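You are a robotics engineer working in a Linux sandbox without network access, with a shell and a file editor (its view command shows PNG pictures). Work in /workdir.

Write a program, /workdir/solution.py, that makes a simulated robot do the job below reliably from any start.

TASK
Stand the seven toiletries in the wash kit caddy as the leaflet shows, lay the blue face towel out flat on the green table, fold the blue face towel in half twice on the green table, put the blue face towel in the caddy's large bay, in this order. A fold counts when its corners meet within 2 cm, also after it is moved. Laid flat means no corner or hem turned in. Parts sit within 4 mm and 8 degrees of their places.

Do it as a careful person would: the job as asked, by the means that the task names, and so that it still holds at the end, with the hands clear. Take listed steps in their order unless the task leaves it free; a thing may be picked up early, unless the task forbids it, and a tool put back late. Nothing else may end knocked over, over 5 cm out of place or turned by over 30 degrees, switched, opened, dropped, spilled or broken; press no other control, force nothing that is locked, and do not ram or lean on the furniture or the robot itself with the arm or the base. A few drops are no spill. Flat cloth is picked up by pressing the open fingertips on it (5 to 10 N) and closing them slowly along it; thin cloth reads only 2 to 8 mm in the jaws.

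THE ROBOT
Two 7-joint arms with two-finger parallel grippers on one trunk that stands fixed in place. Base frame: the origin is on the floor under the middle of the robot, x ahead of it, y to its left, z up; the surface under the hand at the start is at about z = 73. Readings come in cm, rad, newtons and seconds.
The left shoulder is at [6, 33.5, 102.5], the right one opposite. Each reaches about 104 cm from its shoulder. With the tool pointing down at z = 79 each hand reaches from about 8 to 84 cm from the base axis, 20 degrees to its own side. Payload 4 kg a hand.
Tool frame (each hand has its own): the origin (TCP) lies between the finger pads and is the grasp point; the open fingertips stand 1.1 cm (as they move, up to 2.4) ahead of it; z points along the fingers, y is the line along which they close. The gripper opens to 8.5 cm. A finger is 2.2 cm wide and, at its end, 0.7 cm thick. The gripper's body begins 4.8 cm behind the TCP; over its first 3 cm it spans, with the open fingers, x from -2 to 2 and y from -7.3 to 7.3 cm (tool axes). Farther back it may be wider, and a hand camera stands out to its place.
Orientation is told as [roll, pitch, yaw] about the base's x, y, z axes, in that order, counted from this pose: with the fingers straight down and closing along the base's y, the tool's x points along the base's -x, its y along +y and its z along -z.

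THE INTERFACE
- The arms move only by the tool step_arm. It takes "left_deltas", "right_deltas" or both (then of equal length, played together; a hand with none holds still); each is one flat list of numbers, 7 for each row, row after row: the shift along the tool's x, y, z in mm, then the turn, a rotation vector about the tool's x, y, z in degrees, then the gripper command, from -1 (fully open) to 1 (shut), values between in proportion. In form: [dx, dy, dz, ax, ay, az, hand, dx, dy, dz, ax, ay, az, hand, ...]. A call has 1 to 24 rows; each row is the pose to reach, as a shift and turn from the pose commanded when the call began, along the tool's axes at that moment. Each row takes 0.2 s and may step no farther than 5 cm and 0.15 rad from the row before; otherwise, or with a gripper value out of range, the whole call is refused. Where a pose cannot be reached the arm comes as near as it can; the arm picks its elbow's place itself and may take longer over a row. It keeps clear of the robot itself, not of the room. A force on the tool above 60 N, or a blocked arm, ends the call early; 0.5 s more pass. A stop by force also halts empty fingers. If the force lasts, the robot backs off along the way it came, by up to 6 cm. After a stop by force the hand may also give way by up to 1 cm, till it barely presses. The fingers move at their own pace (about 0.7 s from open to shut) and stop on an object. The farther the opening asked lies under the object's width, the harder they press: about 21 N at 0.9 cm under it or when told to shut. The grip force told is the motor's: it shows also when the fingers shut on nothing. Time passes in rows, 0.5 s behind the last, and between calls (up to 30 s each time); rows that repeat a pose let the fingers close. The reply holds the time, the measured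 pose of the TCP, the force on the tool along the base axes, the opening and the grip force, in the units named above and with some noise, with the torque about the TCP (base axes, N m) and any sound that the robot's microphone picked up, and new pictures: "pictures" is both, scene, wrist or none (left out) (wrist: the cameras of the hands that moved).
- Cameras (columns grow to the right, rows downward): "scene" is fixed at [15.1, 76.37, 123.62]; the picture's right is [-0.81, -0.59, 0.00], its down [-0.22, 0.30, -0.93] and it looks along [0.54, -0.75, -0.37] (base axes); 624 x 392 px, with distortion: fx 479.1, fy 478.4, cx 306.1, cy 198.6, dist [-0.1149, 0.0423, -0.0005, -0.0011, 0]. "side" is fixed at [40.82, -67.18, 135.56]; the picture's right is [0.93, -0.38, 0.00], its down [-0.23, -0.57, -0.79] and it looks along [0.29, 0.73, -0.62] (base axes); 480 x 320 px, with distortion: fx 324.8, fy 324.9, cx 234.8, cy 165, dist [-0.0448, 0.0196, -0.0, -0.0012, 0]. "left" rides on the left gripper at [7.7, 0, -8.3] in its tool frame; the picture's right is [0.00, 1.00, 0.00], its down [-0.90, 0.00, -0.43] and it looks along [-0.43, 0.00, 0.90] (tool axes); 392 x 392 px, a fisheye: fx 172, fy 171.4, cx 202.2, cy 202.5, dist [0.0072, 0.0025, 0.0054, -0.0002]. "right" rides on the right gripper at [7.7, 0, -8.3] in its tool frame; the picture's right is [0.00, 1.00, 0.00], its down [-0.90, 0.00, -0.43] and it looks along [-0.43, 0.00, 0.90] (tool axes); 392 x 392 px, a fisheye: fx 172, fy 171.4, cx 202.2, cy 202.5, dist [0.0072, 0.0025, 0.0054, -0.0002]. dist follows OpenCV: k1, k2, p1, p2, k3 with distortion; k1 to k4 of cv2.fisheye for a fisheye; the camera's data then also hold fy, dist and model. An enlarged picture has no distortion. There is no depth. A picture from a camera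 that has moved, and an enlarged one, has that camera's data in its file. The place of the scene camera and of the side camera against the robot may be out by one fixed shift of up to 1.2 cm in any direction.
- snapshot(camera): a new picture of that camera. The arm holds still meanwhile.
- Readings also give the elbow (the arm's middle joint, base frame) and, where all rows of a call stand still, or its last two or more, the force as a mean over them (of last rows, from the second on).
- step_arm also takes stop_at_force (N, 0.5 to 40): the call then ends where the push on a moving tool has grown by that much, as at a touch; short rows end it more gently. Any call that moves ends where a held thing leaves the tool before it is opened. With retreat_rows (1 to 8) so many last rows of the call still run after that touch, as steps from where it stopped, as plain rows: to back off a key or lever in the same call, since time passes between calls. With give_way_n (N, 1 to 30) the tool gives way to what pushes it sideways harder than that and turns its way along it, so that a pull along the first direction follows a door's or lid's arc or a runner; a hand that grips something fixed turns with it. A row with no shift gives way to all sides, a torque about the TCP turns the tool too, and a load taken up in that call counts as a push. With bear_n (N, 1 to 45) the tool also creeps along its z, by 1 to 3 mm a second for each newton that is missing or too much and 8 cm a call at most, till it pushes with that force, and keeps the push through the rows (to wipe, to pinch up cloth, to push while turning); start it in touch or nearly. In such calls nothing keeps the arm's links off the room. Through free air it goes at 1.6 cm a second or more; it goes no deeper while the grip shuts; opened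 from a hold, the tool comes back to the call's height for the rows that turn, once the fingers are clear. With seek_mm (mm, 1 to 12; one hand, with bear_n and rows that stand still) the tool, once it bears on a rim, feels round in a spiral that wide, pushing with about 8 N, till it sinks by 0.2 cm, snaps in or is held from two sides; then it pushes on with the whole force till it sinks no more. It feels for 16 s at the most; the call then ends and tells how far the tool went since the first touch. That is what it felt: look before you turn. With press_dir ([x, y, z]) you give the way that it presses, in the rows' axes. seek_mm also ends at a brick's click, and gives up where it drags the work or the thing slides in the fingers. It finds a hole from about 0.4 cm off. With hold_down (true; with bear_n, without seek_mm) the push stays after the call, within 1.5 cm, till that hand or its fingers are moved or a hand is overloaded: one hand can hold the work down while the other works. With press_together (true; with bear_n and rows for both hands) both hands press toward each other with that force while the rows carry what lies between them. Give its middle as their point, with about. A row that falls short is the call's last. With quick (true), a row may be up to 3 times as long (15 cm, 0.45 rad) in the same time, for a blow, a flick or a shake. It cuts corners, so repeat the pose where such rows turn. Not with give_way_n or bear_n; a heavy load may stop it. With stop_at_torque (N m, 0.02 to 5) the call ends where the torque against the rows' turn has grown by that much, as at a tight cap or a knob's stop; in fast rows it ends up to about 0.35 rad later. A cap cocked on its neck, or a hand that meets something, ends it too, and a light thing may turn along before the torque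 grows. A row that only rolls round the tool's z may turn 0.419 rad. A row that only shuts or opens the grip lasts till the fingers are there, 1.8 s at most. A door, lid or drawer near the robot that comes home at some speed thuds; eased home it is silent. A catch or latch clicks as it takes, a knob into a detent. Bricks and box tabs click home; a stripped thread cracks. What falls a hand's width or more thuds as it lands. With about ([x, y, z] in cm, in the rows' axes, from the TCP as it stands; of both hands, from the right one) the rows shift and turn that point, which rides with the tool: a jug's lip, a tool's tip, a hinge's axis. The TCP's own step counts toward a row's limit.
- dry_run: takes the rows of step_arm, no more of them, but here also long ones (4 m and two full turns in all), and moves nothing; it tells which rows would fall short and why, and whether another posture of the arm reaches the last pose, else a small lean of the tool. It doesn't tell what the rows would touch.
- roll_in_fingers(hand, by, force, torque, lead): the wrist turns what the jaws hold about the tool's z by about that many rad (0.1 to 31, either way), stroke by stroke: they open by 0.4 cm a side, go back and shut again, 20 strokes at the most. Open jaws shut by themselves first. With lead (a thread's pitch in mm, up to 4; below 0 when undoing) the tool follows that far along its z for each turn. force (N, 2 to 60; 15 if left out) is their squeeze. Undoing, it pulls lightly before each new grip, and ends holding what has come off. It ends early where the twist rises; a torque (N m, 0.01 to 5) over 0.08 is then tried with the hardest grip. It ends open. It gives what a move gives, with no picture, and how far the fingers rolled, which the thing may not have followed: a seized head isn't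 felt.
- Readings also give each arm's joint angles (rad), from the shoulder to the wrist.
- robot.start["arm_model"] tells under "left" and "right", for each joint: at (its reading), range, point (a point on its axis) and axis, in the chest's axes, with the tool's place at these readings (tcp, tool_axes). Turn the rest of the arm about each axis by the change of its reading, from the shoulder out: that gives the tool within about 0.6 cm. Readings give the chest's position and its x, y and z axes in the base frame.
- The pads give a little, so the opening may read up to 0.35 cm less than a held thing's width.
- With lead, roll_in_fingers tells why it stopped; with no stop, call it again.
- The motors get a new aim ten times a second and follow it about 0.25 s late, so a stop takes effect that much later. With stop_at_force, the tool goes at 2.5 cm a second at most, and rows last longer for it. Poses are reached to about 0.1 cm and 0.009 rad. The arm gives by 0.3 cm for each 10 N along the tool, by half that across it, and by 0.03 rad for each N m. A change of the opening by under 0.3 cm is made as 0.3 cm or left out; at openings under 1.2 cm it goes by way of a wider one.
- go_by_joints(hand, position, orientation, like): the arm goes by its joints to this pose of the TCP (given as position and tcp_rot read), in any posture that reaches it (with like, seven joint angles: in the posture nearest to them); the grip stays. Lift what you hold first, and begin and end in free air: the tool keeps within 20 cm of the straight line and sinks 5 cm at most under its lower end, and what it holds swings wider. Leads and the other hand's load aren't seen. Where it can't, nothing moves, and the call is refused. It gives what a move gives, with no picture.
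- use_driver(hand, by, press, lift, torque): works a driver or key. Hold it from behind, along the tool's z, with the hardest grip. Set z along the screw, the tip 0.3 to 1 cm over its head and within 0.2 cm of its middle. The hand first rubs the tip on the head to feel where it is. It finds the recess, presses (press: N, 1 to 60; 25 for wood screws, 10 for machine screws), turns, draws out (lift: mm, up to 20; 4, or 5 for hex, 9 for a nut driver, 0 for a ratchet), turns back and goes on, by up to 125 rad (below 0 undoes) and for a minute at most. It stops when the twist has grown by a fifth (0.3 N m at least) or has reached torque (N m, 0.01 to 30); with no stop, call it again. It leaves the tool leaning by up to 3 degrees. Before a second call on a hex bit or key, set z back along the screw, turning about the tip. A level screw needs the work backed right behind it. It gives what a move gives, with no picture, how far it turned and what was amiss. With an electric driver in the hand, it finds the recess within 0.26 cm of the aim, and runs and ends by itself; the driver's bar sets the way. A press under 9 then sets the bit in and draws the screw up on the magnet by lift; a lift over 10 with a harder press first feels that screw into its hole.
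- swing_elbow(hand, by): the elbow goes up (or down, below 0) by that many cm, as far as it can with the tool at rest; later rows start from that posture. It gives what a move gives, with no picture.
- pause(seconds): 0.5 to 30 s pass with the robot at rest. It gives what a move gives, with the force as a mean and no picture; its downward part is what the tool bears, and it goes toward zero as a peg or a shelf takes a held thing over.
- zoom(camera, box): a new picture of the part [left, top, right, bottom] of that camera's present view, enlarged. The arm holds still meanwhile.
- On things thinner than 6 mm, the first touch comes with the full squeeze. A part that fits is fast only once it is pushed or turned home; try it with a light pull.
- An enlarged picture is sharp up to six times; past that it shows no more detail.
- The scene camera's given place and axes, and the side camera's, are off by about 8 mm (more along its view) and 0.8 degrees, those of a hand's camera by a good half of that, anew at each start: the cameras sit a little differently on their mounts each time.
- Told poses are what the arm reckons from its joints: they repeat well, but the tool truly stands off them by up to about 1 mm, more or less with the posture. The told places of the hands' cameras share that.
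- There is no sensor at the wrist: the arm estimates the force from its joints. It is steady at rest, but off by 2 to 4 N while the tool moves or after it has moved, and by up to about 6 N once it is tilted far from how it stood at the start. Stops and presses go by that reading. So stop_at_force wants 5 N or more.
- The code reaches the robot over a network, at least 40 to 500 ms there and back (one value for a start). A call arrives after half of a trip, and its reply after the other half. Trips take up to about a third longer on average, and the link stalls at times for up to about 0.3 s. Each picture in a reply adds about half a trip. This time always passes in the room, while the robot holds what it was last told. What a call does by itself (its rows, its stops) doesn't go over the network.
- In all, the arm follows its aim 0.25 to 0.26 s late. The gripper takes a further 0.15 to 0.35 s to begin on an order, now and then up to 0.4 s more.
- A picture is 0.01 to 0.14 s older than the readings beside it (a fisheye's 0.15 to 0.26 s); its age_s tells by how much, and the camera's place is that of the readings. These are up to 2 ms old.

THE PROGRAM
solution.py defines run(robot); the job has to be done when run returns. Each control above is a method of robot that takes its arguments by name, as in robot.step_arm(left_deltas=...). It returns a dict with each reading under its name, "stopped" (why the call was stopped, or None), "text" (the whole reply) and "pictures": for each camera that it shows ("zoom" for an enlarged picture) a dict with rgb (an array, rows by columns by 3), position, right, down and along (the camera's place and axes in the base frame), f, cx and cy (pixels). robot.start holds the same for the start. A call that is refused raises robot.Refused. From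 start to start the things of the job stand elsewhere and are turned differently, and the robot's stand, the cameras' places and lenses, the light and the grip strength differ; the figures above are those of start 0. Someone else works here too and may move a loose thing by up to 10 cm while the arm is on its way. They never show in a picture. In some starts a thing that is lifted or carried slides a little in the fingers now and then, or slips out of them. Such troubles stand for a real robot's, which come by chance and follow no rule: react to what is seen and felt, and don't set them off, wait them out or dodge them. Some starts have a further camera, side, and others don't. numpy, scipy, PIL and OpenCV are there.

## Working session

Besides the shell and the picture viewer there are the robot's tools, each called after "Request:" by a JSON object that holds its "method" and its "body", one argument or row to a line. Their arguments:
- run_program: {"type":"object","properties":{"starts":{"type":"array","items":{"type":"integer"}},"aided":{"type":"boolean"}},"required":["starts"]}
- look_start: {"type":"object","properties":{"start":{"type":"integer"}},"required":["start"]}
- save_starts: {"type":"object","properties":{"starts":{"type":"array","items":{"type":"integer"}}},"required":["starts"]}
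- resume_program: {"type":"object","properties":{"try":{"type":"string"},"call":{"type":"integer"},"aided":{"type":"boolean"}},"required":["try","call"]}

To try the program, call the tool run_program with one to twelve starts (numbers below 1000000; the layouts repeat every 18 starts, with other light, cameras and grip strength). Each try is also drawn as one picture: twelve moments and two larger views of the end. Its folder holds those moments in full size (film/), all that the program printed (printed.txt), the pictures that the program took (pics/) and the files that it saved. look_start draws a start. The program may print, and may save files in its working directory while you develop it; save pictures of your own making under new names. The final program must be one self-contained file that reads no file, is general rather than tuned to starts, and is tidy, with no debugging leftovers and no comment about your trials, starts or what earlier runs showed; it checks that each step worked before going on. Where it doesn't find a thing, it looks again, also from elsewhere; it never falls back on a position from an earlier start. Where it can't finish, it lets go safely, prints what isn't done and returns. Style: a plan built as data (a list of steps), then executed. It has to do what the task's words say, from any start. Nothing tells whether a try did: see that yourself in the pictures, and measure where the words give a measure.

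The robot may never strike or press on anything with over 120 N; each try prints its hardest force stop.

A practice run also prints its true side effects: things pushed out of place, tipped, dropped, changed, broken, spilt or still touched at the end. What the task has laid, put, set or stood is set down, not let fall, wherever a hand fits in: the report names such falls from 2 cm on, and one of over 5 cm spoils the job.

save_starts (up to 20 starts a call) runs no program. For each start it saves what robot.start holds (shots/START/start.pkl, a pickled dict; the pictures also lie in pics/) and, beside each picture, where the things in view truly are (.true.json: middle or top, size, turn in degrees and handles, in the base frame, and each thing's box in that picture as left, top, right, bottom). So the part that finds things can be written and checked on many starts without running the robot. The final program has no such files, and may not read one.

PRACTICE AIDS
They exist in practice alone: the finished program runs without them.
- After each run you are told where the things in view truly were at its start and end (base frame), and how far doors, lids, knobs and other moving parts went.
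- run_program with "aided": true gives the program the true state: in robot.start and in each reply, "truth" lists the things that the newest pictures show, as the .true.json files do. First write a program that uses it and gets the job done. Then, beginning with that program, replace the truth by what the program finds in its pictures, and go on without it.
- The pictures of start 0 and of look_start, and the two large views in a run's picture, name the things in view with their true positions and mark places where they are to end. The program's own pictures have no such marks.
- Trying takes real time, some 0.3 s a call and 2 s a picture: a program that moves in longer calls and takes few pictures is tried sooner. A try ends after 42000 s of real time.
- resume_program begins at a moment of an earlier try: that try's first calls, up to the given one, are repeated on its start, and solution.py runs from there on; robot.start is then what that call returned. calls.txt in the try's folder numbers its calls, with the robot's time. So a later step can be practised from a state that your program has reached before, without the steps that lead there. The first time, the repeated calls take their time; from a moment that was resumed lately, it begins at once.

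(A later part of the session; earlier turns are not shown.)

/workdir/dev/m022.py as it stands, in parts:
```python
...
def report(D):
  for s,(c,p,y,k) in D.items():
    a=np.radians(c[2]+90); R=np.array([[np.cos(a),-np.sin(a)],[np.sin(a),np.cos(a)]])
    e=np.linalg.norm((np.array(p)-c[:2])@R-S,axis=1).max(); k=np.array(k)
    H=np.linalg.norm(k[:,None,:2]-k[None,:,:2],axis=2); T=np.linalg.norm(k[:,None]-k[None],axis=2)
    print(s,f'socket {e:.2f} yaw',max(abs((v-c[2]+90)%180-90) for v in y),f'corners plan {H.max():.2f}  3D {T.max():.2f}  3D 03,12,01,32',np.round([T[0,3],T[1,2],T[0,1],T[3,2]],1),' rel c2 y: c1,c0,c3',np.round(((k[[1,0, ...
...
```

Request:
{"method": "run_program", "body": {
  "starts": [312,313,314,315,316,317,318,319,320,321,322,323],
  "aided": false
}}

```text
start 312: the program ran to its end; ended at 692 s after 417 calls; force stops 0; side effects: none; picture: runs/023_start312/film.png
truly, at the start (base frame, cm): wash kit caddy middle [63.3, -32.0, 74.2], turned -90.0 degrees; shampoo bottle middle [44.3, -32.8, 77.4], turned -42.0 degrees; cologne bottle middle [39.4, -41.2, 77.4], turned 7.0 degrees; mouthwash bottle middle [71.7, -45.8, 76.9], turned 12.0 degrees; lotion bottle middle [45.2, -43.7, 77.0], turned -156.0 degrees; soap box middle [45.2, -11.3, 76.6], turned 144.0 degrees; toothpaste box middle [43.0, -17.0, 78.2], turned -163.0 degrees; talc box middle [43.0, -21.8, 76.8], turned 161.0 degrees; blue face towel middle [61.6, 0.7, 74.6], its own corners [[60.7, 2.2, 73.3], [52.3, -3.7, 75.3], [69.8, -10.9, 73.3], [69.3, 14.8, 73.5]], 45% lying open; green table top [69.7, 17.0, 73.0], turned -90.0 degrees; caddy's large bay top [68.1, -32.0, 73.4], turned -90.0 degrees; price block middle [41.2, 15.0, 75.0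], turned -90.0 degrees; red plug middle [49.2, -57.2, 73.5], turned 0.0 degrees; orange plug middle [44.6, -57.2, 73.5], turned 0.0 degrees; green plug middle [40.2, -57.1, 73.6], turned 0.0 degrees; wash kit leaflet middle [89.5, -28.8, 86.3], turned -92.0 degrees
truly, at the end (base frame, cm): wash kit caddy middle [63.3, -32.0, 74.2], turned -90.0 degrees; shampoo bottle middle [56.4, -25.4, 77.8], turned -40.0 degrees; cologne bottle middle [56.4, -30.0, 77.8], turned -21.0 degrees; mouthwash bottle middle [56.4, -34.4, 77.3], turned 13.0 degrees; lotion bottle middle [56.4, -38.7, 77.4], turned -150.0 degrees; soap box middle [51.2, -26.3, 77.0], turned -90.0 degrees; toothpaste box middle [51.2, -32.5, 78.6], turned -90.0 degrees; talc box middle [51.1, -38.1, 77.2], turned -90.0 degrees; blue face towel middle [68.5, -32.4, 75.0], its own corners [[74.7, -39.5, 75.0], [74.5, -39.3, 74.5], [74.1, -39.9, 73.7], [74.1, -39.5, 76.2]], 24% lying open; green table top [69.7, 17.0, 73.0], turned -90.0 degrees; caddy's large bay top [68.1, -32.0, 73.4], turned -90.0 degrees; wash kit leaflet middle [89.5, -28.8, 86.3], turned -92.0 degrees; red plug middle [49.2, -57.2, 73.5], turned 0.0 degrees; orange plug middle [44.6, -57.2, 73.5], turned 0.0 degrees; red dish middle [42.9, 72.0, 73.7], turned -90.0 degrees; green plug middle [40.2, -57.1, 73.6], turned 0.0 degrees
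lay the towel out flat: the check failed
all steps are done

start 313: the program ran to its end; ended at 582 s after 390 calls; force stops 0; side effects: none; picture: runs/023_start313/film.png
truly, at the start (base frame, cm): wash kit caddy middle [53.3, -22.0, 74.2], turned -90.0 degrees; shampoo bottle middle [49.2, -36.3, 77.4], turned -49.0 degrees; cologne bottle middle [32.7, -12.3, 77.4], turned 33.0 degrees; mouthwash bottle middle [27.9, -31.3, 76.9], turned 169.0 degrees; lotion bottle middle [35.5, -37.4, 77.0], turned -63.0 degrees; soap box middle [34.1, -29.9, 76.6], turned -82.0 degrees; toothpaste box middle [33.5, -18.9, 78.2], turned 113.0 degrees; talc box middle [33.1, 7.1, 76.8], turned 122.0 degrees; blue face towel middle [45.9, 9.2, 74.7], its own corners [[44.8, 10.5, 73.4], [36.7, 3.6, 75.1], [54.8, -1.8, 73.3], [52.9, 23.4, 73.5]], 44% lying open; green table top [59.7, 27.0, 73.0], turned -90.0 degrees; caddy's large bay top [58.1, -22.0, 73.4], turned -90.0 degrees; price block middle [31.2, 25.0, 75.0], turned -90.0 degrees; red plug middle [39.2, -47.2, 73.5], turned 0.0 degrees; orange plug middle [34.6, -47.2, 73.5], turned 0.0 degrees; green plug middle [30.2, -47.1, 73.6], turned 0.0 degrees; wash kit leaflet middle [80.5, -19.0, 86.3], turned -89.0 degrees
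truly, at the end (base frame, cm): wash kit caddy middle [53.3, -22.0, 74.2], turned -90.0 degrees; shampoo bottle middle [46.5, -15.4, 77.8], turned -46.0 degrees; cologne bottle middle [46.4, -20.0, 77.8], turned 50.0 degrees; mouthwash bottle middle [46.5, -24.4, 77.3], turned 79.0 degrees; lotion bottle middle [46.4, -28.8, 77.4], turned -61.0 degrees; soap box middle [41.2, -16.3, 77.0], turned 90.0 degrees; toothpaste box middle [41.1, -22.7, 78.6], turned 90.0 degrees; talc box middle [41.1, -28.0, 77.2], turned 90.0 degrees; blue face towel middle [57.8, -21.4, 74.9], its own corners [[64.1, -28.9, 74.6], [62.5, -29.3, 73.7], [64.2, -28.0, 73.7], [63.4, -28.9, 75.9]], 25% lying open; green table top [59.7, 27.0, 73.0], turned -90.0 degrees; caddy's large bay top [58.1, -22.0, 73.4], turned -90.0 degrees; yellow t-shirt middle [46.9, 48.0, 75.2], its own corners (two of the hem, then the upper outer ends) [[41.9, 45.7, 73.3], [47.3, 48.6, 73.2], [50.1, 41.8, 73.1], [42.5, 59.5, 73.1]], the middle of its top edge [51.4, 51.5, 73.2], 22% lying open; wash kit leaflet middle [80.5, -19.0, 86.3], turned -89.0 degrees; red plug middle [39.2, -47.2, 73.5], turned 0.0 degrees; orange plug middle [34.6, -47.2, 73.5], turned 0.0 degrees; green plug middle [30.2, -47.1, 73.6], turned 0.0 degrees
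all steps are done

start 314: the program ran to its end; ended at 622 s after 411 calls; force stops 0; side effects: none; picture: runs/023_start314/film.png
truly, at the start (base frame, cm): wash kit caddy middle [59.0, -26.5, 74.2], turned -93.0 degrees; shampoo bottle middle [33.8, -31.2, 77.4], turned -143.0 degrees; cologne bottle middle [43.6, -41.6, 77.4], turned -38.0 degrees; mouthwash bottle middle [39.4, -19.7, 76.9], turned 1.0 degrees; lotion bottle middle [50.6, -42.6, 77.0], turned 1.0 degrees; soap box middle [38.1, -9.8, 76.6], turned 73.0 degrees; toothpaste box middle [33.8, -24.3, 78.2], turned -179.0 degrees; talc box middle [40.1, -35.9, 76.8], turned 21.0 degrees; blue face towel middle [50.4, 1.6, 74.7], its own corners [[49.8, 4.4, 73.4], [40.3, -5.2, 75.8], [52.6, -10.2, 73.3], [60.4, 12.4, 73.3]], 41% lying open; green table top [64.7, 22.0, 73.0], turned -90.0 degrees; caddy's large bay top [63.8, -26.7, 73.4], turned -93.0 degrees; price block middle [36.2, 20.0, 75.0], turned -90.0 degrees; red plug middle [44.2, -52.2, 73.5], turned 0.0 degrees; orange plug middle [39.6, -52.2, 73.5], turned 0.0 degrees; green plug middle [35.2, -52.1, 73.6], turned 0.0 degrees
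truly, at the end (base frame, cm): wash kit caddy middle [59.0, -26.5, 74.2], turned -93.0 degrees; shampoo bottle middle [52.5, -19.5, 77.8], turned -145.0 degrees; cologne bottle middle [52.2, -24.1, 77.8], turned -77.0 degrees; mouthwash bottle middle [52.0, -28.5, 77.3], turned 0.0 degrees; lotion bottle middle [51.7, -33.0, 77.4], turned 0.0 degrees; soap box middle [47.1, -20.2, 77.0], turned 87.0 degrees; toothpaste box middle [46.9, -26.4, 78.6], turned -93.0 degrees; talc box middle [46.6, -31.8, 77.2], turned 87.0 degrees; blue face towel middle [64.2, -26.5, 74.8], its own corners [[69.7, -35.0, 74.4], [69.8, -34.2, 74.1], [69.8, -33.5, 73.7], [69.8, -33.8, 75.5]], 26% lying open; green table top [64.7, 22.0, 73.0], turned -90.0 degrees; caddy's large bay top [63.8, -26.7, 73.4], turned -93.0 degrees; wash kit leaflet middle [86.2, -20.6, 86.3], turned -90.0 degrees; yellow t-shirt middle [51.9, 43.0, 75.2], its own corners (two of the hem, then the upper outer ends) [[46.9, 40.7, 73.3], [52.3, 43.6, 73.2], [55.1, 36.8, 73.1], [47.5, 54.5, 73.1]], the middle of its top edge [56.4, 46.5, 73.2], 22% lying open; red plug middle [44.2, -52.2, 73.5], turned 0.0 degrees; orange plug middle [39.6, -52.2, 73.5], turned 0.0 degrees; green plug middle [35.2, -52.1, 73.6], turned 0.0 degrees
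lay the towel out flat: the check failed
all steps are done

start 315: the program ran to its end; ended at 686 s after 407 calls; force stops 0; side effects: none; picture: runs/023_start315/film.png
truly, at the start (base frame, cm): wash kit caddy middle [59.0, -15.4, 74.2], turned -87.0 degrees; shampoo bottle middle [37.7, -7.4, 77.4], turned 155.0 degrees; cologne bottle middle [42.7, -34.1, 77.4], turned 90.0 degrees; mouthwash bottle middle [72.5, -31.2, 76.9], turned -121.0 degrees; lotion bottle middle [30.2, -11.2, 77.0], turned -123.0 degrees; soap box middle [37.9, 8.8, 76.6], turned -172.0 degrees; toothpaste box middle [38.2, -15.6, 78.2], turned -158.0 degrees; talc box middle [36.6, -25.3, 76.8], turned 96.0 degrees; blue face towel middle [57.4, 18.4, 74.9], its own corners [[56.3, 20.0, 73.3], [48.0, 13.5, 74.6], [66.3, 7.0, 73.3], [65.1, 30.9, 73.4]], 40% lying open; green table top [64.7, 32.0, 73.0], turned -90.0 degrees; caddy's large bay top [63.8, -15.2, 73.4], turned -87.0 degrees; price block middle [36.2, 30.0, 75.0], turned -90.0 degrees; red plug middle [44.2, -42.2, 73.5], turned 0.0 degrees; orange plug middle [39.6, -42.2, 73.5], turned 0.0 degrees; green plug middle [35.2, -42.1, 73.6], turned 0.0 degrees; yellow t-shirt middle [51.9, 53.0, 75.2], its own corners (two of the hem, then the upper outer ends) [[46.9, 50.7, 73.3], [52.3, 53.6, 73.2], [55.1, 46.8, 73.1], [47.5, 64.5, 73.1]], the middle of its top edge [56.4, 56.5, 73.2], 22% lying open
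truly, at the end (base frame, cm): wash kit caddy middle [59.0, -15.4, 74.2], turned -87.0 degrees; shampoo bottle middle [51.7, -9.2, 77.8], turned 167.0 degrees; cologne bottle middle [52.0, -13.7, 77.8], turned 87.0 degrees; mouthwash bottle middle [52.2, -18.1, 77.3], turned -123.0 degrees; lotion bottle middle [52.3, -22.6, 77.4], turned -126.0 degrees; soap box middle [46.6, -10.5, 77.0], turned -87.0 degrees; toothpaste box middle [46.9, -16.7, 78.6], turned -87.0 degrees; talc box middle [47.2, -22.0, 77.2], turned 93.0 degrees; blue face towel middle [63.7, -15.0, 74.7], its own corners [[70.2, -22.6, 74.7], [70.0, -22.5, 74.1], [70.0, -22.0, 73.7], [70.0, -21.2, 75.8]], 26% lying open; green table top [64.7, 32.0, 73.0], turned -90.0 degrees; caddy's large bay top [63.8, -15.2, 73.4], turned -87.0 degrees; yellow t-shirt middle [51.9, 53.0, 75.2], its own corners (two of the hem, then the upper outer ends) [[46.9, 50.7, 73.3], [52.3, 53.6, 73.2], [55.1, 46.8, 73.1], [47.5, 64.5, 73.1]], the middle of its top edge [56.4, 56.5, 73.2], 22% lying open; wash kit leaflet middle [87.1, -6.6, 86.3], turned -89.0 degrees; price block middle [36.2, 30.0, 75.0], turned -90.0 degrees; red plug middle [44.2, -42.2, 73.5], turned 0.0 degrees; orange plug middle [39.6, -42.2, 73.5], turned 0.0 degrees
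lay the towel out flat: the check failed
all steps are done

start 316: the program ran to its end; ended at 669 s after 406 calls; force stops 0; side effects: none; picture: runs/023_start316/film.png
truly, at the start (base frame, cm): wash kit caddy middle [53.5, -16.2, 74.2], turned -91.0 degrees; shampoo bottle middle [55.6, -30.0, 77.4], turned 26.0 degrees; cologne bottle middle [40.2, -31.0, 77.4], turned 104.0 degrees; mouthwash bottle middle [32.1, -28.6, 76.9], turned -29.0 degrees; lotion bottle middle [61.9, -32.8, 77.0], turned -137.0 degrees; soap box middle [33.7, -3.9, 76.6], turned -170.0 degrees; toothpaste box middle [34.2, -14.1, 78.2], turned 72.0 degrees; talc box middle [49.3, -31.2, 76.8], turned -128.0 degrees; blue face towel middle [46.7, 16.0, 74.8], its own corners [[46.6, 18.9, 73.3], [35.7, 9.8, 75.3], [48.3, 3.9, 73.3], [57.1, 25.3, 73.3]], 41% lying open; green table top [59.7, 32.0, 73.0], turned -90.0 degrees; caddy's large bay top [58.3, -16.3, 73.4], turned -91.0 degrees; price block middle [31.2, 30.0, 75.0], turned -90.0 degrees; red plug middle [39.2, -42.2, 73.5], turned 0.0 degrees; orange plug middle [34.6, -42.2, 73.5], turned 0.0 degrees; wash kit leaflet middle [80.1, -13.9, 86.3], turned -88.0 degrees; green plug middle [30.2, -42.1, 73.6], turned 0.0 degrees
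truly, at the end (base frame, cm): wash kit caddy middle [53.5, -16.2, 74.2], turned -90.0 degrees; shampoo bottle middle [46.7, -9.6, 77.8], turned -63.0 degrees; cologne bottle middle [46.6, -14.0, 77.8], turned 69.0 degrees; mouthwash bottle middle [46.7, -18.5, 77.3], turned -27.0 degrees; lotion bottle middle [46.6, -23.0, 77.4], turned -136.0 degrees; soap box middle [41.5, -10.5, 77.0], turned -90.0 degrees; toothpaste box middle [41.3, -16.8, 78.6], turned 89.0 degrees; talc box middle [41.3, -22.2, 77.2], turned -90.0 degrees; blue face towel middle [58.3, -16.2, 74.8], its own corners [[64.6, -23.8, 74.8], [64.1, -24.2, 74.1], [64.2, -23.5, 73.7], [64.2, -22.8, 75.6]], 26% lying open; green table top [59.7, 32.0, 73.0], turned -90.0 degrees; caddy's large bay top [58.3, -16.3, 73.4], turned -90.0 degrees; yellow t-shirt middle [46.9, 53.0, 75.2], its own corners (two of the hem, then the upper outer ends) [[41.9, 50.7, 73.3], [47.3, 53.6, 73.2], [50.1, 46.8, 73.1], [42.5, 64.5, 73.1]], the middle of its top edge [51.4, 56.5, 73.2], 22% lying open; wash kit leaflet middle [80.1, -13.9, 86.3], turned -88.0 degrees; red plug middle [39.2, -42.2, 73.5], turned 0.0 degrees; price block middle [31.2, 30.0, 75.0], turned -90.0 degrees; orange plug middle [34.6, -42.2, 73.5], turned 0.0 degrees
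lay the towel out flat: the check failed
all steps are done

start 317: the program ran to its end; ended at 626 s after 405 calls; force stops 0; side effects: none; picture: runs/023_start317/film.png
truly, at the start (base frame, cm): wash kit caddy middle [61.2, -27.8, 74.2], turned -91.0 degrees; shampoo bottle middle [41.6, -20.9, 77.4], turned -126.0 degrees; cologne bottle middle [43.1, -37.7, 77.4], turned 136.0 degrees; mouthwash bottle middle [46.6, -43.7, 76.9], turned 43.0 degrees; lotion bottle middle [64.1, -43.2, 77.0], turned -110.0 degrees; soap box middle [47.3, -13.2, 76.6], turned 159.0 degrees; toothpaste box middle [40.8, 7.6, 78.2], turned -100.0 degrees; talc box middle [40.9, -5.8, 76.8], turned 71.0 degrees; blue face towel middle [63.6, 0.5, 74.8], its own corners [[62.7, 2.5, 73.3], [53.7, -3.5, 75.1], [70.8, -11.8, 73.3], [72.8, 12.2, 73.3]], 41% lying open; green table top [69.7, 22.0, 73.0], turned -90.0 degrees; caddy's large bay top [66.0, -27.9, 73.4], turned -91.0 degrees; price block middle [41.2, 20.0, 75.0], turned -90.0 degrees; red plug middle [49.2, -52.2, 73.5], turned 0.0 degrees; orange plug middle [44.6, -52.2, 73.5], turned 0.0 degrees; green plug middle [40.2, -52.1, 73.6], turned 0.0 degrees; blue plug middle [53.7, -63.6, 73.6], turned 0.0 degrees
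truly, at the end (base frame, cm): wash kit caddy middle [61.2, -27.8, 74.2], turned -91.0 degrees; shampoo bottle middle [54.4, -21.0, 77.8], turned -126.0 degrees; cologne bottle middle [54.3, -25.5, 77.8], turned 136.0 degrees; mouthwash bottle middle [54.2, -30.0, 77.3], turned 44.0 degrees; lotion bottle middle [54.1, -34.4, 77.4], turned -110.0 degrees; soap box middle [49.1, -21.9, 77.0], turned -91.0 degrees; toothpaste box middle [49.1, -28.1, 78.6], turned -91.0 degrees; talc box middle [49.0, -33.5, 77.2], turned 89.0 degrees; blue face towel middle [65.6, -27.4, 74.9], its own corners [[71.8, -35.0, 74.8], [70.7, -35.8, 73.9], [71.5, -34.8, 73.7], [70.7, -34.4, 75.8]], 26% lying open; green table top [69.7, 22.0, 73.0], turned -90.0 degrees; caddy's large bay top [66.0, -27.9, 73.4], turned -91.0 degrees; red plug middle [49.2, -52.2, 73.5], turned 0.0 degrees; orange plug middle [44.6, -52.2, 73.5], turned 0.0 degrees; wash kit leaflet middle [91.7, -22.1, 86.3], turned -91.0 degrees; green plug middle [40.2, -52.1, 73.6], turned 0.0 degrees; yellow t-shirt middle [56.9, 43.0, 75.2], its own corners (two of the hem, then the upper outer ends) [[51.9, 40.6, 73.3], [57.3, 43.6, 73.2], [60.1, 36.8, 73.1], [52.5, 54.5, 73.1]], the middle of its top edge [61.4, 46.5, 73.2], 22% lying open
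lay the towel out flat: the check failed
all steps are done

start 318: the program ran to its end; ended at 744 s after 422 calls; force stops 0; side effects: none; picture: runs/023_start318/film.png
truly, at the start (base frame, cm): wash kit caddy middle [70.7, -20.6, 74.2], turned -95.0 degrees; shampoo bottle middle [50.1, -27.7, 77.4], turned 172.0 degrees; cologne bottle middle [44.5, -20.1, 77.4], turned 46.0 degrees; mouthwash bottle middle [49.6, -36.7, 76.9], turned -169.0 degrees; lotion bottle middle [73.1, -37.5, 77.0], turned -122.0 degrees; soap box middle [50.0, 2.0, 76.6], turned -40.0 degrees; toothpaste box middle [56.2, -35.9, 78.2], turned -63.0 degrees; talc box middle [50.7, -7.1, 76.8], turned 101.0 degrees; blue face towel middle [68.5, 6.0, 74.8], its own corners [[67.3, 8.1, 73.3], [59.0, 3.1, 74.2], [73.2, -7.2, 73.3], [79.7, 16.7, 73.5]], 43% lying open; green table top [74.7, 27.0, 73.0], turned -90.0 degrees; caddy's large bay top [75.5, -21.1, 73.4], turned -95.0 degrees; price block middle [46.2, 25.0, 75.0], turned -90.0 degrees; orange plug middle [49.6, -47.2, 73.5], turned 0.0 degrees; green plug middle [45.2, -47.1, 73.6], turned 0.0 degrees; red plug middle [54.2, -47.2, 73.5], turned 0.0 degrees; blue plug middle [58.7, -58.6, 73.6], turned 0.0 degrees
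truly, at the end (base frame, cm): wash kit caddy middle [70.8, -20.6, 74.2], turned -95.0 degrees; shampoo bottle middle [64.5, -13.5, 77.8], turned 168.0 degrees; cologne bottle middle [64.0, -18.0, 77.8], turned 41.0 degrees; mouthwash bottle middle [63.7, -22.4, 77.3], turned -120.0 degrees; lotion bottle middle [63.3, -26.9, 77.4], turned -125.0 degrees; soap box middle [59.2, -13.9, 77.0], turned 85.0 degrees; toothpaste box middle [58.7, -20.2, 78.6], turned -95.0 degrees; talc box middle [58.2, -25.5, 77.2], turned 85.0 degrees; blue face towel middle [75.3, -20.8, 74.9], its own corners [[81.1, -28.5, 74.8], [80.5, -29.0, 74.0], [80.8, -28.0, 73.7], [80.7, -27.9, 75.8]], 25% lying open; green table top [74.7, 27.0, 73.0], turned -90.0 degrees; caddy's large bay top [75.5, -21.1, 73.4], turned -95.0 degrees; wash kit leaflet middle [97.3, -16.7, 86.3], turned -91.0 degrees; red plug middle [54.2, -47.2, 73.5], turned 0.0 degrees; orange plug middle [49.6, -47.2, 73.5], turned 0.0 degrees; yellow t-shirt middle [61.9, 48.0, 75.2], its own corners (two of the hem, then the upper outer ends) [[56.9, 45.6, 73.3], [62.3, 48.6, 73.2], [65.1, 41.8, 73.1], [57.5, 59.5, 73.1]], the middle of its top edge [66.4, 51.5, 73.2], 22% lying open; green plug middle [45.2, -47.1, 73.6], turned 0.0 degrees
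lay the towel out flat: the check failed
all steps are done

start 319: the program ran to its end; ended at 592 s after 402 calls; force stops 0; side effects: none; picture: runs/023_start319/film.png
truly, at the start (base frame, cm): wash kit caddy middle [58.3, -17.0, 74.2], turned -90.0 degrees; shampoo bottle middle [35.5, -17.2, 77.4], turned 69.0 degrees; cologne bottle middle [35.9, -27.2, 77.4], turned -114.0 degrees; mouthwash bottle middle [63.0, -34.3, 76.9], turned 104.0 degrees; lotion bottle middle [56.6, -31.7, 77.0], turned 16.0 degrees; soap box middle [48.7, -1.4, 76.6], turned 179.0 degrees; toothpaste box middle [39.1, 5.0, 78.2], turned 166.0 degrees; talc box middle [40.0, -10.5, 76.8], turned 120.0 degrees; blue face towel middle [56.7, 13.3, 74.9], its own corners [[55.7, 14.7, 73.3], [47.4, 8.4, 74.5], [65.0, 1.4, 73.3], [65.0, 25.3, 73.6]], 41% lying open; green table top [64.7, 32.0, 73.0], turned -90.0 degrees; caddy's large bay top [63.1, -17.0, 73.4], turned -90.0 degrees; price block middle [36.2, 30.0, 75.0], turned -90.0 degrees; yellow t-shirt middle [51.9, 53.0, 75.2], its own corners (two of the hem, then the upper outer ends) [[46.8, 50.7, 73.3], [52.3, 53.6, 73.2], [55.1, 46.8, 73.1], [47.5, 64.5, 73.1]], the middle of its top edge [56.4, 56.5, 73.2], 22% lying open; red plug middle [44.2, -42.2, 73.5], turned 0.0 degrees; orange plug middle [39.6, -42.2, 73.5], turned 0.0 degrees; green plug middle [35.2, -42.1, 73.6], turned 0.0 degrees
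truly, at the end (base frame, cm): wash kit caddy middle [58.3, -17.0, 74.2], turned -90.0 degrees; shampoo bottle middle [51.4, -10.4, 77.8], turned 71.0 degrees; cologne bottle middle [51.4, -14.8, 77.8], turned -112.0 degrees; mouthwash bottle middle [51.5, -19.3, 77.3], turned 76.0 degrees; lotion bottle middle [51.5, -23.9, 77.4], turned 18.0 degrees; soap box middle [46.1, -11.4, 77.0], turned -90.0 degrees; toothpaste box middle [46.2, -17.7, 78.6], turned -90.0 degrees; talc box middle [46.2, -23.1, 77.2], turned 90.0 degrees; blue face towel middle [63.5, -16.8, 74.7], its own corners [[69.5, -24.9, 74.7], [69.6, -24.7, 74.1], [69.6, -24.1, 73.7], [69.3, -23.5, 75.8]], 26% lying open; green table top [64.7, 32.0, 73.0], turned -90.0 degrees; caddy's large bay top [63.1, -17.0, 73.4], turned -90.0 degrees; wash kit leaflet middle [85.4, -12.8, 86.3], turned -86.0 degrees; yellow t-shirt middle [51.9, 53.0, 75.2], its own corners (two of the hem, then the upper outer ends) [[46.8, 50.7, 73.3], [52.3, 53.6, 73.2], [55.1, 46.8, 73.1], [47.5, 64.5, 73.1]], the middle of its top edge [56.4, 56.5, 73.2], 22% lying open; red plug middle [44.2, -42.2, 73.5], turned 0.0 degrees; price block middle [36.2, 30.0, 75.0], turned -90.0 degrees; orange plug middle [39.6, -42.2, 73.5], turned 0.0 degrees
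lay the towel out flat: the check failed
all steps are done

start 320: the program ran to its end; ended at 669 s after 414 calls; force stops 0; side effects: none; picture: runs/023_start320/film.png
truly, at the start (base frame, cm): wash kit caddy middle [62.3, -31.4, 74.2], turned -84.0 degrees; shampoo bottle middle [63.0, -46.4, 77.4], turned -129.0 degrees; cologne bottle middle [37.8, -42.1, 77.4], turned -38.0 degrees; mouthwash bottle middle [54.7, -46.5, 76.9], turned -90.0 degrees; lotion bottle middle [47.2, -48.5, 77.0], turned -78.0 degrees; soap box middle [43.2, -40.9, 76.6], turned -88.0 degrees; toothpaste box middle [42.2, -26.6, 78.2], turned -71.0 degrees; talc box middle [43.3, -14.2, 76.8], turned -74.0 degrees; blue face towel middle [61.1, 1.4, 74.8], its own corners [[60.8, 4.1, 73.3], [50.3, -5.6, 75.0], [62.6, -10.8, 73.3], [71.9, 11.3, 73.3]], 42% lying open; green table top [69.7, 17.0, 73.0], turned -90.0 degrees; caddy's large bay top [67.1, -30.9, 73.4], turned -84.0 degrees; red plug middle [49.2, -57.2, 73.5], turned 0.0 degrees; orange plug middle [44.6, -57.2, 73.5], turned 0.0 degrees; green plug middle [40.2, -57.1, 73.6], turned 0.0 degrees; blue plug middle [53.7, -68.6, 73.6], turned 0.0 degrees; red lead middle [49.2, -70.4, 73.3]
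truly, at the end (base frame, cm): wash kit caddy middle [62.3, -31.4, 74.2], turned -84.0 degrees; shampoo bottle middle [54.9, -25.5, 77.8], turned -159.0 degrees; cologne bottle middle [55.3, -30.0, 77.8], turned 15.0 degrees; mouthwash bottle middle [55.7, -34.5, 77.3], turned -59.0 degrees; lotion bottle middle [56.2, -38.9, 77.4], turned -74.0 degrees; soap box middle [49.7, -27.1, 77.0], turned 96.0 degrees; toothpaste box middle [50.5, -33.3, 78.6], turned -84.0 degrees; talc box middle [50.9, -38.7, 77.2], turned -84.0 degrees; blue face towel middle [67.2, -30.4, 74.9], its own corners [[73.9, -37.7, 74.6], [73.6, -37.9, 73.9], [73.6, -36.9, 73.7], [72.7, -37.3, 75.7]], 26% lying open; green table top [69.7, 17.0, 73.0], turned -90.0 degrees; caddy's large bay top [67.1, -30.9, 73.4], turned -84.0 degrees; wash kit leaflet middle [91.0, -29.1, 86.3], turned -91.0 degrees; red plug middle [49.2, -57.2, 73.5], turned 0.0 degrees; orange plug middle [44.6, -57.2, 73.5], turned 0.0 degrees; red dish middle [42.9, 72.0, 73.7], turned -90.0 degrees; yellow t-shirt middle [56.9, 38.0, 75.2], its own corners (two of the hem, then the upper outer ends) [[51.9, 35.6, 73.3], [57.3, 38.6, 73.2], [60.1, 31.8, 73.1], [52.5, 49.5, 73.1]], the middle of its top edge [61.4, 41.5, 73.2], 22% lying open
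lay the towel out flat: the check failed
all steps are done

start 321: the program ran to its end; ended at 610 s after 389 calls; force stops 0; side effects: none; picture: runs/023_start321/film.png
truly, at the start (base frame, cm): wash kit caddy middle [63.6, -19.8, 74.2], turned -90.0 degrees; shampoo bottle middle [44.2, -37.2, 77.4], turned 152.0 degrees; cologne bottle middle [53.1, -33.8, 77.4], turned -17.0 degrees; mouthwash bottle middle [58.9, -34.1, 76.9], turned -23.0 degrees; lotion bottle middle [69.9, -34.0, 77.0], turned -171.0 degrees; soap box middle [44.1, -8.4, 76.6], turned -68.0 degrees; toothpaste box middle [43.3, 5.6, 78.2], turned 28.0 degrees; talc box middle [43.9, -0.5, 76.8], turned 169.0 degrees; blue face towel middle [60.7, 12.1, 74.8], its own corners [[59.9, 13.9, 73.3], [51.7, 7.4, 75.4], [69.7, 1.1, 73.3], [66.8, 26.3, 73.6]], 44% lying open; green table top [69.7, 27.0, 73.0], turned -90.0 degrees; caddy's large bay top [68.4, -19.8, 73.4], turned -90.0 degrees; price block middle [41.2, 25.0, 75.0], turned -90.0 degrees; orange plug middle [44.6, -47.2, 73.5], turned 0.0 degrees; red plug middle [49.2, -47.2, 73.5], turned 0.0 degrees; green plug middle [40.2, -47.1, 73.6], turned 0.0 degrees; yellow t-shirt middle [56.9, 48.0, 75.2], its own corners (two of the hem, then the upper outer ends) [[51.9, 45.6, 73.3], [57.3, 48.6, 73.2], [60.1, 41.8, 73.1], [52.5, 59.5, 73.1]], the middle of its top edge [61.4, 51.5, 73.2], 22% lying open
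truly, at the end (base frame, cm): wash kit caddy middle [63.6, -19.8, 74.2], turned -90.0 degrees; shampoo bottle middle [56.7, -13.3, 77.8], turned 169.0 degrees; cologne bottle middle [56.7, -17.8, 77.8], turned -74.0 degrees; mouthwash bottle middle [56.8, -22.2, 77.3], turned -20.0 degrees; lotion bottle middle [56.8, -26.6, 77.4], turned -168.0 degrees; soap box middle [51.4, -14.2, 77.0], turned -90.0 degrees; toothpaste box middle [51.5, -20.5, 78.6], turned 91.0 degrees; talc box middle [51.5, -25.9, 77.2], turned 91.0 degrees; blue face towel middle [68.4, -20.2, 74.9], its own corners [[75.2, -27.5, 74.6], [74.3, -27.5, 73.8], [74.4, -26.4, 73.7], [75.5, -26.6, 75.9]], 26% lying open; green table top [69.7, 27.0, 73.0], turned -90.0 degrees; caddy's large bay top [68.4, -19.8, 73.4], turned -90.0 degrees; wash kit leaflet middle [91.1, -13.1, 86.3], turned -90.0 degrees; yellow t-shirt middle [56.9, 48.0, 75.2], its own corners (two of the hem, then the upper outer ends) [[51.9, 45.6, 73.3], [57.3, 48.6, 73.2], [60.1, 41.8, 73.1], [52.5, 59.5, 73.1]], the middle of its top edge [61.4, 51.5, 73.2], 22% lying open; red plug middle [49.2, -47.2, 73.5], turned 0.0 degrees; orange plug middle [44.6, -47.2, 73.5], turned 0.0 degrees; price block middle [41.2, 25.0, 75.0], turned -90.0 degrees
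all steps are done

start 322: the program ran to its end; ended at 657 s after 405 calls; force stops 0; side effects: none; picture: runs/023_start322/film.png
truly, at the start (base frame, cm): wash kit caddy middle [63.7, -26.0, 74.2], turned -89.0 degrees; shampoo bottle middle [42.2, -27.5, 77.4], turned 37.0 degrees; cologne bottle middle [48.6, -40.3, 77.4], turned 114.0 degrees; mouthwash bottle middle [59.6, -40.8, 76.9], turned -61.0 degrees; lotion bottle middle [70.3, -40.2, 77.0], turned 5.0 degrees; soap box middle [42.3, -16.4, 76.6], turned 85.0 degrees; toothpaste box middle [40.8, -33.6, 78.2], turned 6.0 degrees; talc box middle [46.6, 1.3, 76.8], turned 51.0 degrees; blue face towel middle [62.4, 3.3, 74.8], its own corners [[61.7, 6.0, 73.3], [52.0, -4.1, 75.0], [64.9, -8.6, 73.3], [72.3, 14.2, 73.3]], 42% lying open; green table top [69.7, 22.0, 73.0], turned -90.0 degrees; caddy's large bay top [68.5, -25.9, 73.4], turned -89.0 degrees; price block middle [41.2, 20.0, 75.0], turned -90.0 degrees; red plug middle [49.2, -52.2, 73.5], turned 0.0 degrees; orange plug middle [44.6, -52.2, 73.5], turned 0.0 degrees; green plug middle [40.2, -52.1, 73.6], turned 0.0 degrees; blue plug middle [53.7, -63.5, 73.6], turned 0.0 degrees
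truly, at the end (base frame, cm): wash kit caddy middle [63.7, -26.0, 74.2], turned -89.0 degrees; shampoo bottle middle [56.7, -19.5, 77.8], turned 17.0 degrees; cologne bottle middle [56.8, -24.0, 77.8], turned 117.0 degrees; mouthwash bottle middle [56.9, -28.5, 77.3], turned -58.0 degrees; lotion bottle middle [57.0, -32.9, 77.4], turned 8.0 degrees; soap box middle [51.5, -20.5, 77.0], turned 91.0 degrees; toothpaste box middle [51.7, -26.8, 78.6], turned 91.0 degrees; talc box middle [51.7, -32.1, 77.2], turned 91.0 degrees; blue face towel middle [68.8, -26.2, 74.8], its own corners [[75.4, -33.3, 74.8], [74.6, -34.3, 74.2], [74.7, -33.7, 73.7], [75.1, -32.3, 76.1]], 26% lying open; green table top [69.7, 22.0, 73.0], turned -90.0 degrees; caddy's large bay top [68.5, -25.9, 73.4], turned -89.0 degrees; wash kit leaflet middle [91.5, -22.6, 86.3], turned -86.0 degrees; red plug middle [49.2, -52.2, 73.5], turned 0.0 degrees; yellow t-shirt middle [56.9, 43.0, 75.2], its own corners (two of the hem, then the upper outer ends) [[51.8, 40.7, 73.3], [57.3, 43.6, 73.2], [60.1, 36.8, 73.1], [52.5, 54.5, 73.1]], the middle of its top edge [61.4, 46.5, 73.2], 22% lying open; orange plug middle [44.6, -52.2, 73.5], turned 0.0 degrees; green plug middle [40.2, -52.1, 73.6], turned 0.0 degrees
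lay the towel out flat: the check failed
all steps are done

start 323: the program ran to its end; ended at 1033 s after 565 calls; force stops 0; side effects: none; picture: runs/023_start323/film.png
truly, at the start (base frame, cm): wash kit caddy middle [63.8, -21.6, 74.2], turned -90.0 degrees; shampoo bottle middle [56.5, -36.6, 77.4], turned 20.0 degrees; cologne bottle middle [67.0, -38.2, 77.4], turned -80.0 degrees; mouthwash bottle middle [49.2, -36.7, 76.9], turned 108.0 degrees; lotion bottle middle [40.0, -28.8, 77.0], turned 52.0 degrees; soap box middle [43.5, -19.6, 76.6], turned -162.0 degrees; toothpaste box middle [38.7, -12.3, 78.2], turned -129.0 degrees; talc box middle [42.3, -36.1, 76.8], turned 139.0 degrees; blue face towel middle [57.6, 12.8, 74.8], its own corners [[56.6, 14.1, 73.3], [48.4, 7.2, 75.2], [66.1, 1.6, 73.3], [64.0, 26.6, 73.4]], 42% lying open; green table top [69.7, 27.0, 73.0], turned -90.0 degrees; caddy's large bay top [68.6, -21.5, 73.4], turned -90.0 degrees; price block middle [41.2, 25.0, 75.0], turned -90.0 degrees; red plug middle [49.2, -47.2, 73.5], turned 0.0 degrees; orange plug middle [44.6, -47.2, 73.5], turned 0.0 degrees; green plug middle [40.2, -47.1, 73.6], turned 0.0 degrees
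truly, at the end (base frame, cm): wash kit caddy middle [63.8, -21.5, 74.2], turned -90.0 degrees; shampoo bottle middle [56.9, -15.0, 77.8], turned -179.0 degrees; cologne bottle middle [56.9, -19.5, 77.8], turned -77.0 degrees; mouthwash bottle middle [56.9, -23.9, 77.3], turned 66.0 degrees; lotion bottle middle [57.0, -28.4, 77.4], turned 70.0 degrees; soap box middle [51.6, -16.0, 77.0], turned -90.0 degrees; toothpaste box middle [51.7, -22.2, 78.6], turned -90.0 degrees; talc box middle [51.7, -27.6, 77.2], turned -90.0 degrees; blue face towel middle [68.8, -21.9, 74.8], its own corners [[74.9, -29.4, 74.7], [74.5, -30.0, 74.0], [74.9, -29.1, 73.7], [74.8, -28.6, 75.7]], 25% lying open; green table top [69.7, 27.0, 73.0], turned -90.0 degrees; caddy's large bay top [68.6, -21.5, 73.4], turned -90.0 degrees; wash kit leaflet middle [91.5, -18.1, 86.3], turned -94.0 degrees; red plug middle [49.2, -47.2, 73.5], turned 0.0 degrees; yellow t-shirt middle [56.9, 48.0, 75.2], its own corners (two of the hem, then the upper outer ends) [[51.9, 45.6, 73.3], [57.3, 48.6, 73.2], [60.1, 41.8, 73.1], [52.5, 59.5, 73.1]], the middle of its top edge [61.4, 51.5, 73.2], 22% lying open; orange plug middle [44.6, -47.2, 73.5], turned 0.0 degrees; green plug middle [40.2, -47.1, 73.6], turned 0.0 degrees
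stand the shampoo bottle in the caddy: the shampoo bottle slipped out of the fingers
stand the talc box in the caddy: the talc box slipped out of the fingers
stand the toothpaste box in the caddy: the toothpaste box slipped out of the fingers
lay the towel out flat: the check failed
all steps are done
```

```bash
cd /workdir && cp solution.py dev/final_023.py && cat > dev/m023.py <<'E'
from m022 import report
D={
312:((63.3,-32,-90),[(56.4,-25.4),(56.4,-30.0),(56.4,-34.4),(56.4,-38.7),(51.2,-26.3),(51.2,-32.5),(51.1,-38.1)],(-90,-90,-90),[[74.7,-39.5,75.0],[74.5,-39.3,74.5],[74.1,-39.9,73.7],[74.1,-39.5,76.2]]),
313:((53.3,-22,-90),[(46.5,-15.4),(46.4,-20.0),(46.5,-24.4),(46.4,-28.8),(41.2,-16.3),(41.1,-22.7),(41.1,-28.0)],(90,90,90),[[64.1,-28.9,74.6],[62.5,-29.3,73.7],[64.2,-28.0,73.7],[63.4,-28.9,75.9]]),
314:((59,-26.5,-93),[(52.5,-19.5),(52.2,-24.1),(52.0,-28.5),(51.7,-33.0),(47.1,-20.2),(46.9,-26.4),(46.6,-31.8)],(87,-93,87),[[69.7,-35.0,74.4],[69.8,-34.2,74.1],[69.8,-33.5,73.7],[69.8,-33.8,75.5]]),
315:((59,-15.4,-87),[(51.7,-9.2),(52.0,-13.7),(52.2,-18.1),(52.3,-22.6),(46.6,-10.5),(46.9,-16.7),(47.2,-22.0)],(-87,-87,93),[[70.2,-22.6,74.7],[70.0,-22.5,74.1],[70.0,-22.0,73.7],[70.0,-21.2,75.8]]),
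316:((53.5,-16.2,-90),[(46.7,-9.6),(46.6,-14.0),(46.7,-18.5),(46.6,-23.0),(41.5,-10.5),(41.3,-16.8),(41.3,-22.2)],(-90,89,-90),[[64.6,-23.8,74.8],[64.1,-24.2,74.1],[64.2,-23.5,73.7],[64.2,-22.8,75.6]]),
317:((61.2,-27.8,-91),[(54.4,-21.0),(54.3,-25.5),(54.2,-30.0),(54.1,-34.4),(49.1,-21.9),(49.1,-28.1),(49.0,-33.5)],(-91,-91,89),[[71.8,-35.0,74.8],[70.7,-35.8,73.9],[71.5,-34.8,73.7],[70.7,-34.4,75.8]]),
318:((70.8,-20.6,-95),[(64.5,-13.5),(64.0,-18.0),(63.7,-22.4),(63.3,-26.9),(59.2,-13.9),(58.7,-20.2),(58.2,-25.5)],(85,-95,85),[[81.1,-28.5,74.8],[80.5,-29.0,74.0],[80.8,-28.0,73.7],[80.7,-27.9,75.8]]),
319:((58.3,-17,-90),[(51.4,-10.4),(51.4,-14.8),(51.5,-19.3),(51.5,-23.9),(46.1,-11.4),(46.2,-17.7),(46.2,-23.1)],(-90,-90,90),[[69.5,-24.9,74.7],[69.6,-24.7,74.1],[69.6,-24.1,73.7],[69.3,-23.5,75.8]]),
320:((62.3,-31.4,-84),[(54.9,-25.5),(55.3,-30.0),(55.7,-34.5),(56.2,-38.9),(49.7,-27.1),(50.5,-33.3),(50.9,-38.7)],(96,-84,-84),[[73.9,-37.7,74.6],[73.6,-37.9,73.9],[73.6,-36.9,73.7],[72.7,-37.3,75.7]]),
321:((63.6,-19.8,-90),[(56.7,-13.3),(56.7,-17.8),(56.8,-22.2),(56.8,-26.6),(51.4,-14.2),(51.5,-20.5),(51.5,-25.9)],(-90,91,91),[[75.2,-27.5,74.6],[74.3,-27.5,73.8],[74.4,-26.4,73.7],[75.5,-26.6,75.9]]),
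322:((63.7,-26,-89),[(56.7,-19.5),(56.8,-24.0),(56.9,-28.5),(57.0,-32.9),(51.5,-20.5),(51.7,-26.8),(51.7,-32.1)],(91,91,91),[[75.4,-33.3,74.8],[74.6,-34.3,74.2],[74.7,-33.7,73.7],[75.1,-32.3,76.1]]),
323:((63.8,-21.5,-90),[(56.9,-15.0),(56.9,-19.5),(56.9,-23.9),(57.0,-28.4),(51.6,-16.0),(51.7,-22.2),(51.7,-27.6)],(-90,-90,-90),[[74.9,-29.4,74.7],[74.5,-30.0,74.0],[74.9,-29.1,73.7],[74.8,-28.6,75.7]]),
}
report(D)
E
cd dev && python3 m023.py; cd ..; python3 dev/stages.py 023
```

```text
312 socket 0.14 yaw 0 corners plan 0.72  3D 2.53  3D 03,12,01,32 [1.3 1.1 0.6 2.5]  rel c2 y: c1,c0,c3 [[0.4, 0.6, 0.0], [0.6, 0.4, 0.4]]
313 socket 0.14 yaw 0 corners plan 2.14  3D 2.51  3D 03,12,01,32 [1.5 2.1 1.9 2.5]  rel c2 y: c1,c0,c3 [[-1.7, -0.1, -0.8], [-1.3, -0.9, -0.9]]
314 socket 0.13 yaw 0 corners plan 1.50  3D 1.82  3D 03,12,01,32 [1.6 0.8 0.9 1.8]  rel c2 y: c1,c0,c3 [[0.0, -0.0, 0.0], [-0.7, -1.5, -0.3]]
315 socket 0.17 yaw 0 corners plan 1.41  3D 2.25  3D 03,12,01,32 [1.8 0.6 0.6 2.2]  rel c2 y: c1,c0,c3 [[-0.0, 0.2, 0.0], [-0.5, -0.6, 0.8]]
316 socket 0.14 yaw 1 corners plan 1.40  3D 2.05  3D 03,12,01,32 [1.3 0.8 0.9 2. ]  rel c2 y: c1,c0,c3 [[-0.1, 0.4, 0.0], [-0.7, -0.3, 0.7]]
317 socket 0.13 yaw 0 corners plan 1.40  3D 2.36  3D 03,12,01,32 [1.6 1.3 1.6 2.3]  rel c2 y: c1,c0,c3 [[-0.8, 0.3, -0.8], [-1.0, -0.2, 0.4]]
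318 socket 0.14 yaw 0 corners plan 1.12  3D 2.12  3D 03,12,01,32 [1.2 1.1 1.1 2.1]  rel c2 y: c1,c0,c3 [[-0.2, 0.3, -0.1], [-1.0, -0.5, 0.1]]
319 socket 0.14 yaw 0 corners plan 1.41  3D 2.20  3D 03,12,01,32 [1.8 0.7 0.6 2.2]  rel c2 y: c1,c0,c3 [[0.0, -0.1, -0.3], [-0.6, -0.8, 0.6]]
320 socket 0.18 yaw 0 corners plan 1.26  3D 2.23  3D 03,12,01,32 [1.7 1.  0.8 2.2]  rel c2 y: c1,c0,c3 [[-0.1, 0.2, -0.9], [-1.0, -0.8, -0.3]]
321 socket 0.10 yaw 1 corners plan 1.50  3D 2.58  3D 03,12,01,32 [1.6 1.1 1.2 2.5]  rel c2 y: c1,c0,c3 [[-0.1, 0.8, 1.1], [-1.1, -1.1, -0.2]]
322 socket 0.11 yaw 0 corners plan 2.06  3D 2.81  3D 03,12,01,32 [1.7 0.8 1.4 2.8]  rel c2 y: c1,c0,c3 [[-0.1, 0.7, 0.4], [-0.6, 0.4, 1.4]]
323 socket 0.14 yaw 0 corners plan 1.43  3D 2.22  3D 03,12,01,32 [1.3 1.  1.  2.1]  rel c2 y: c1,c0,c3 [[-0.4, 0.0, -0.1], [-0.9, -0.3, 0.5]]
```

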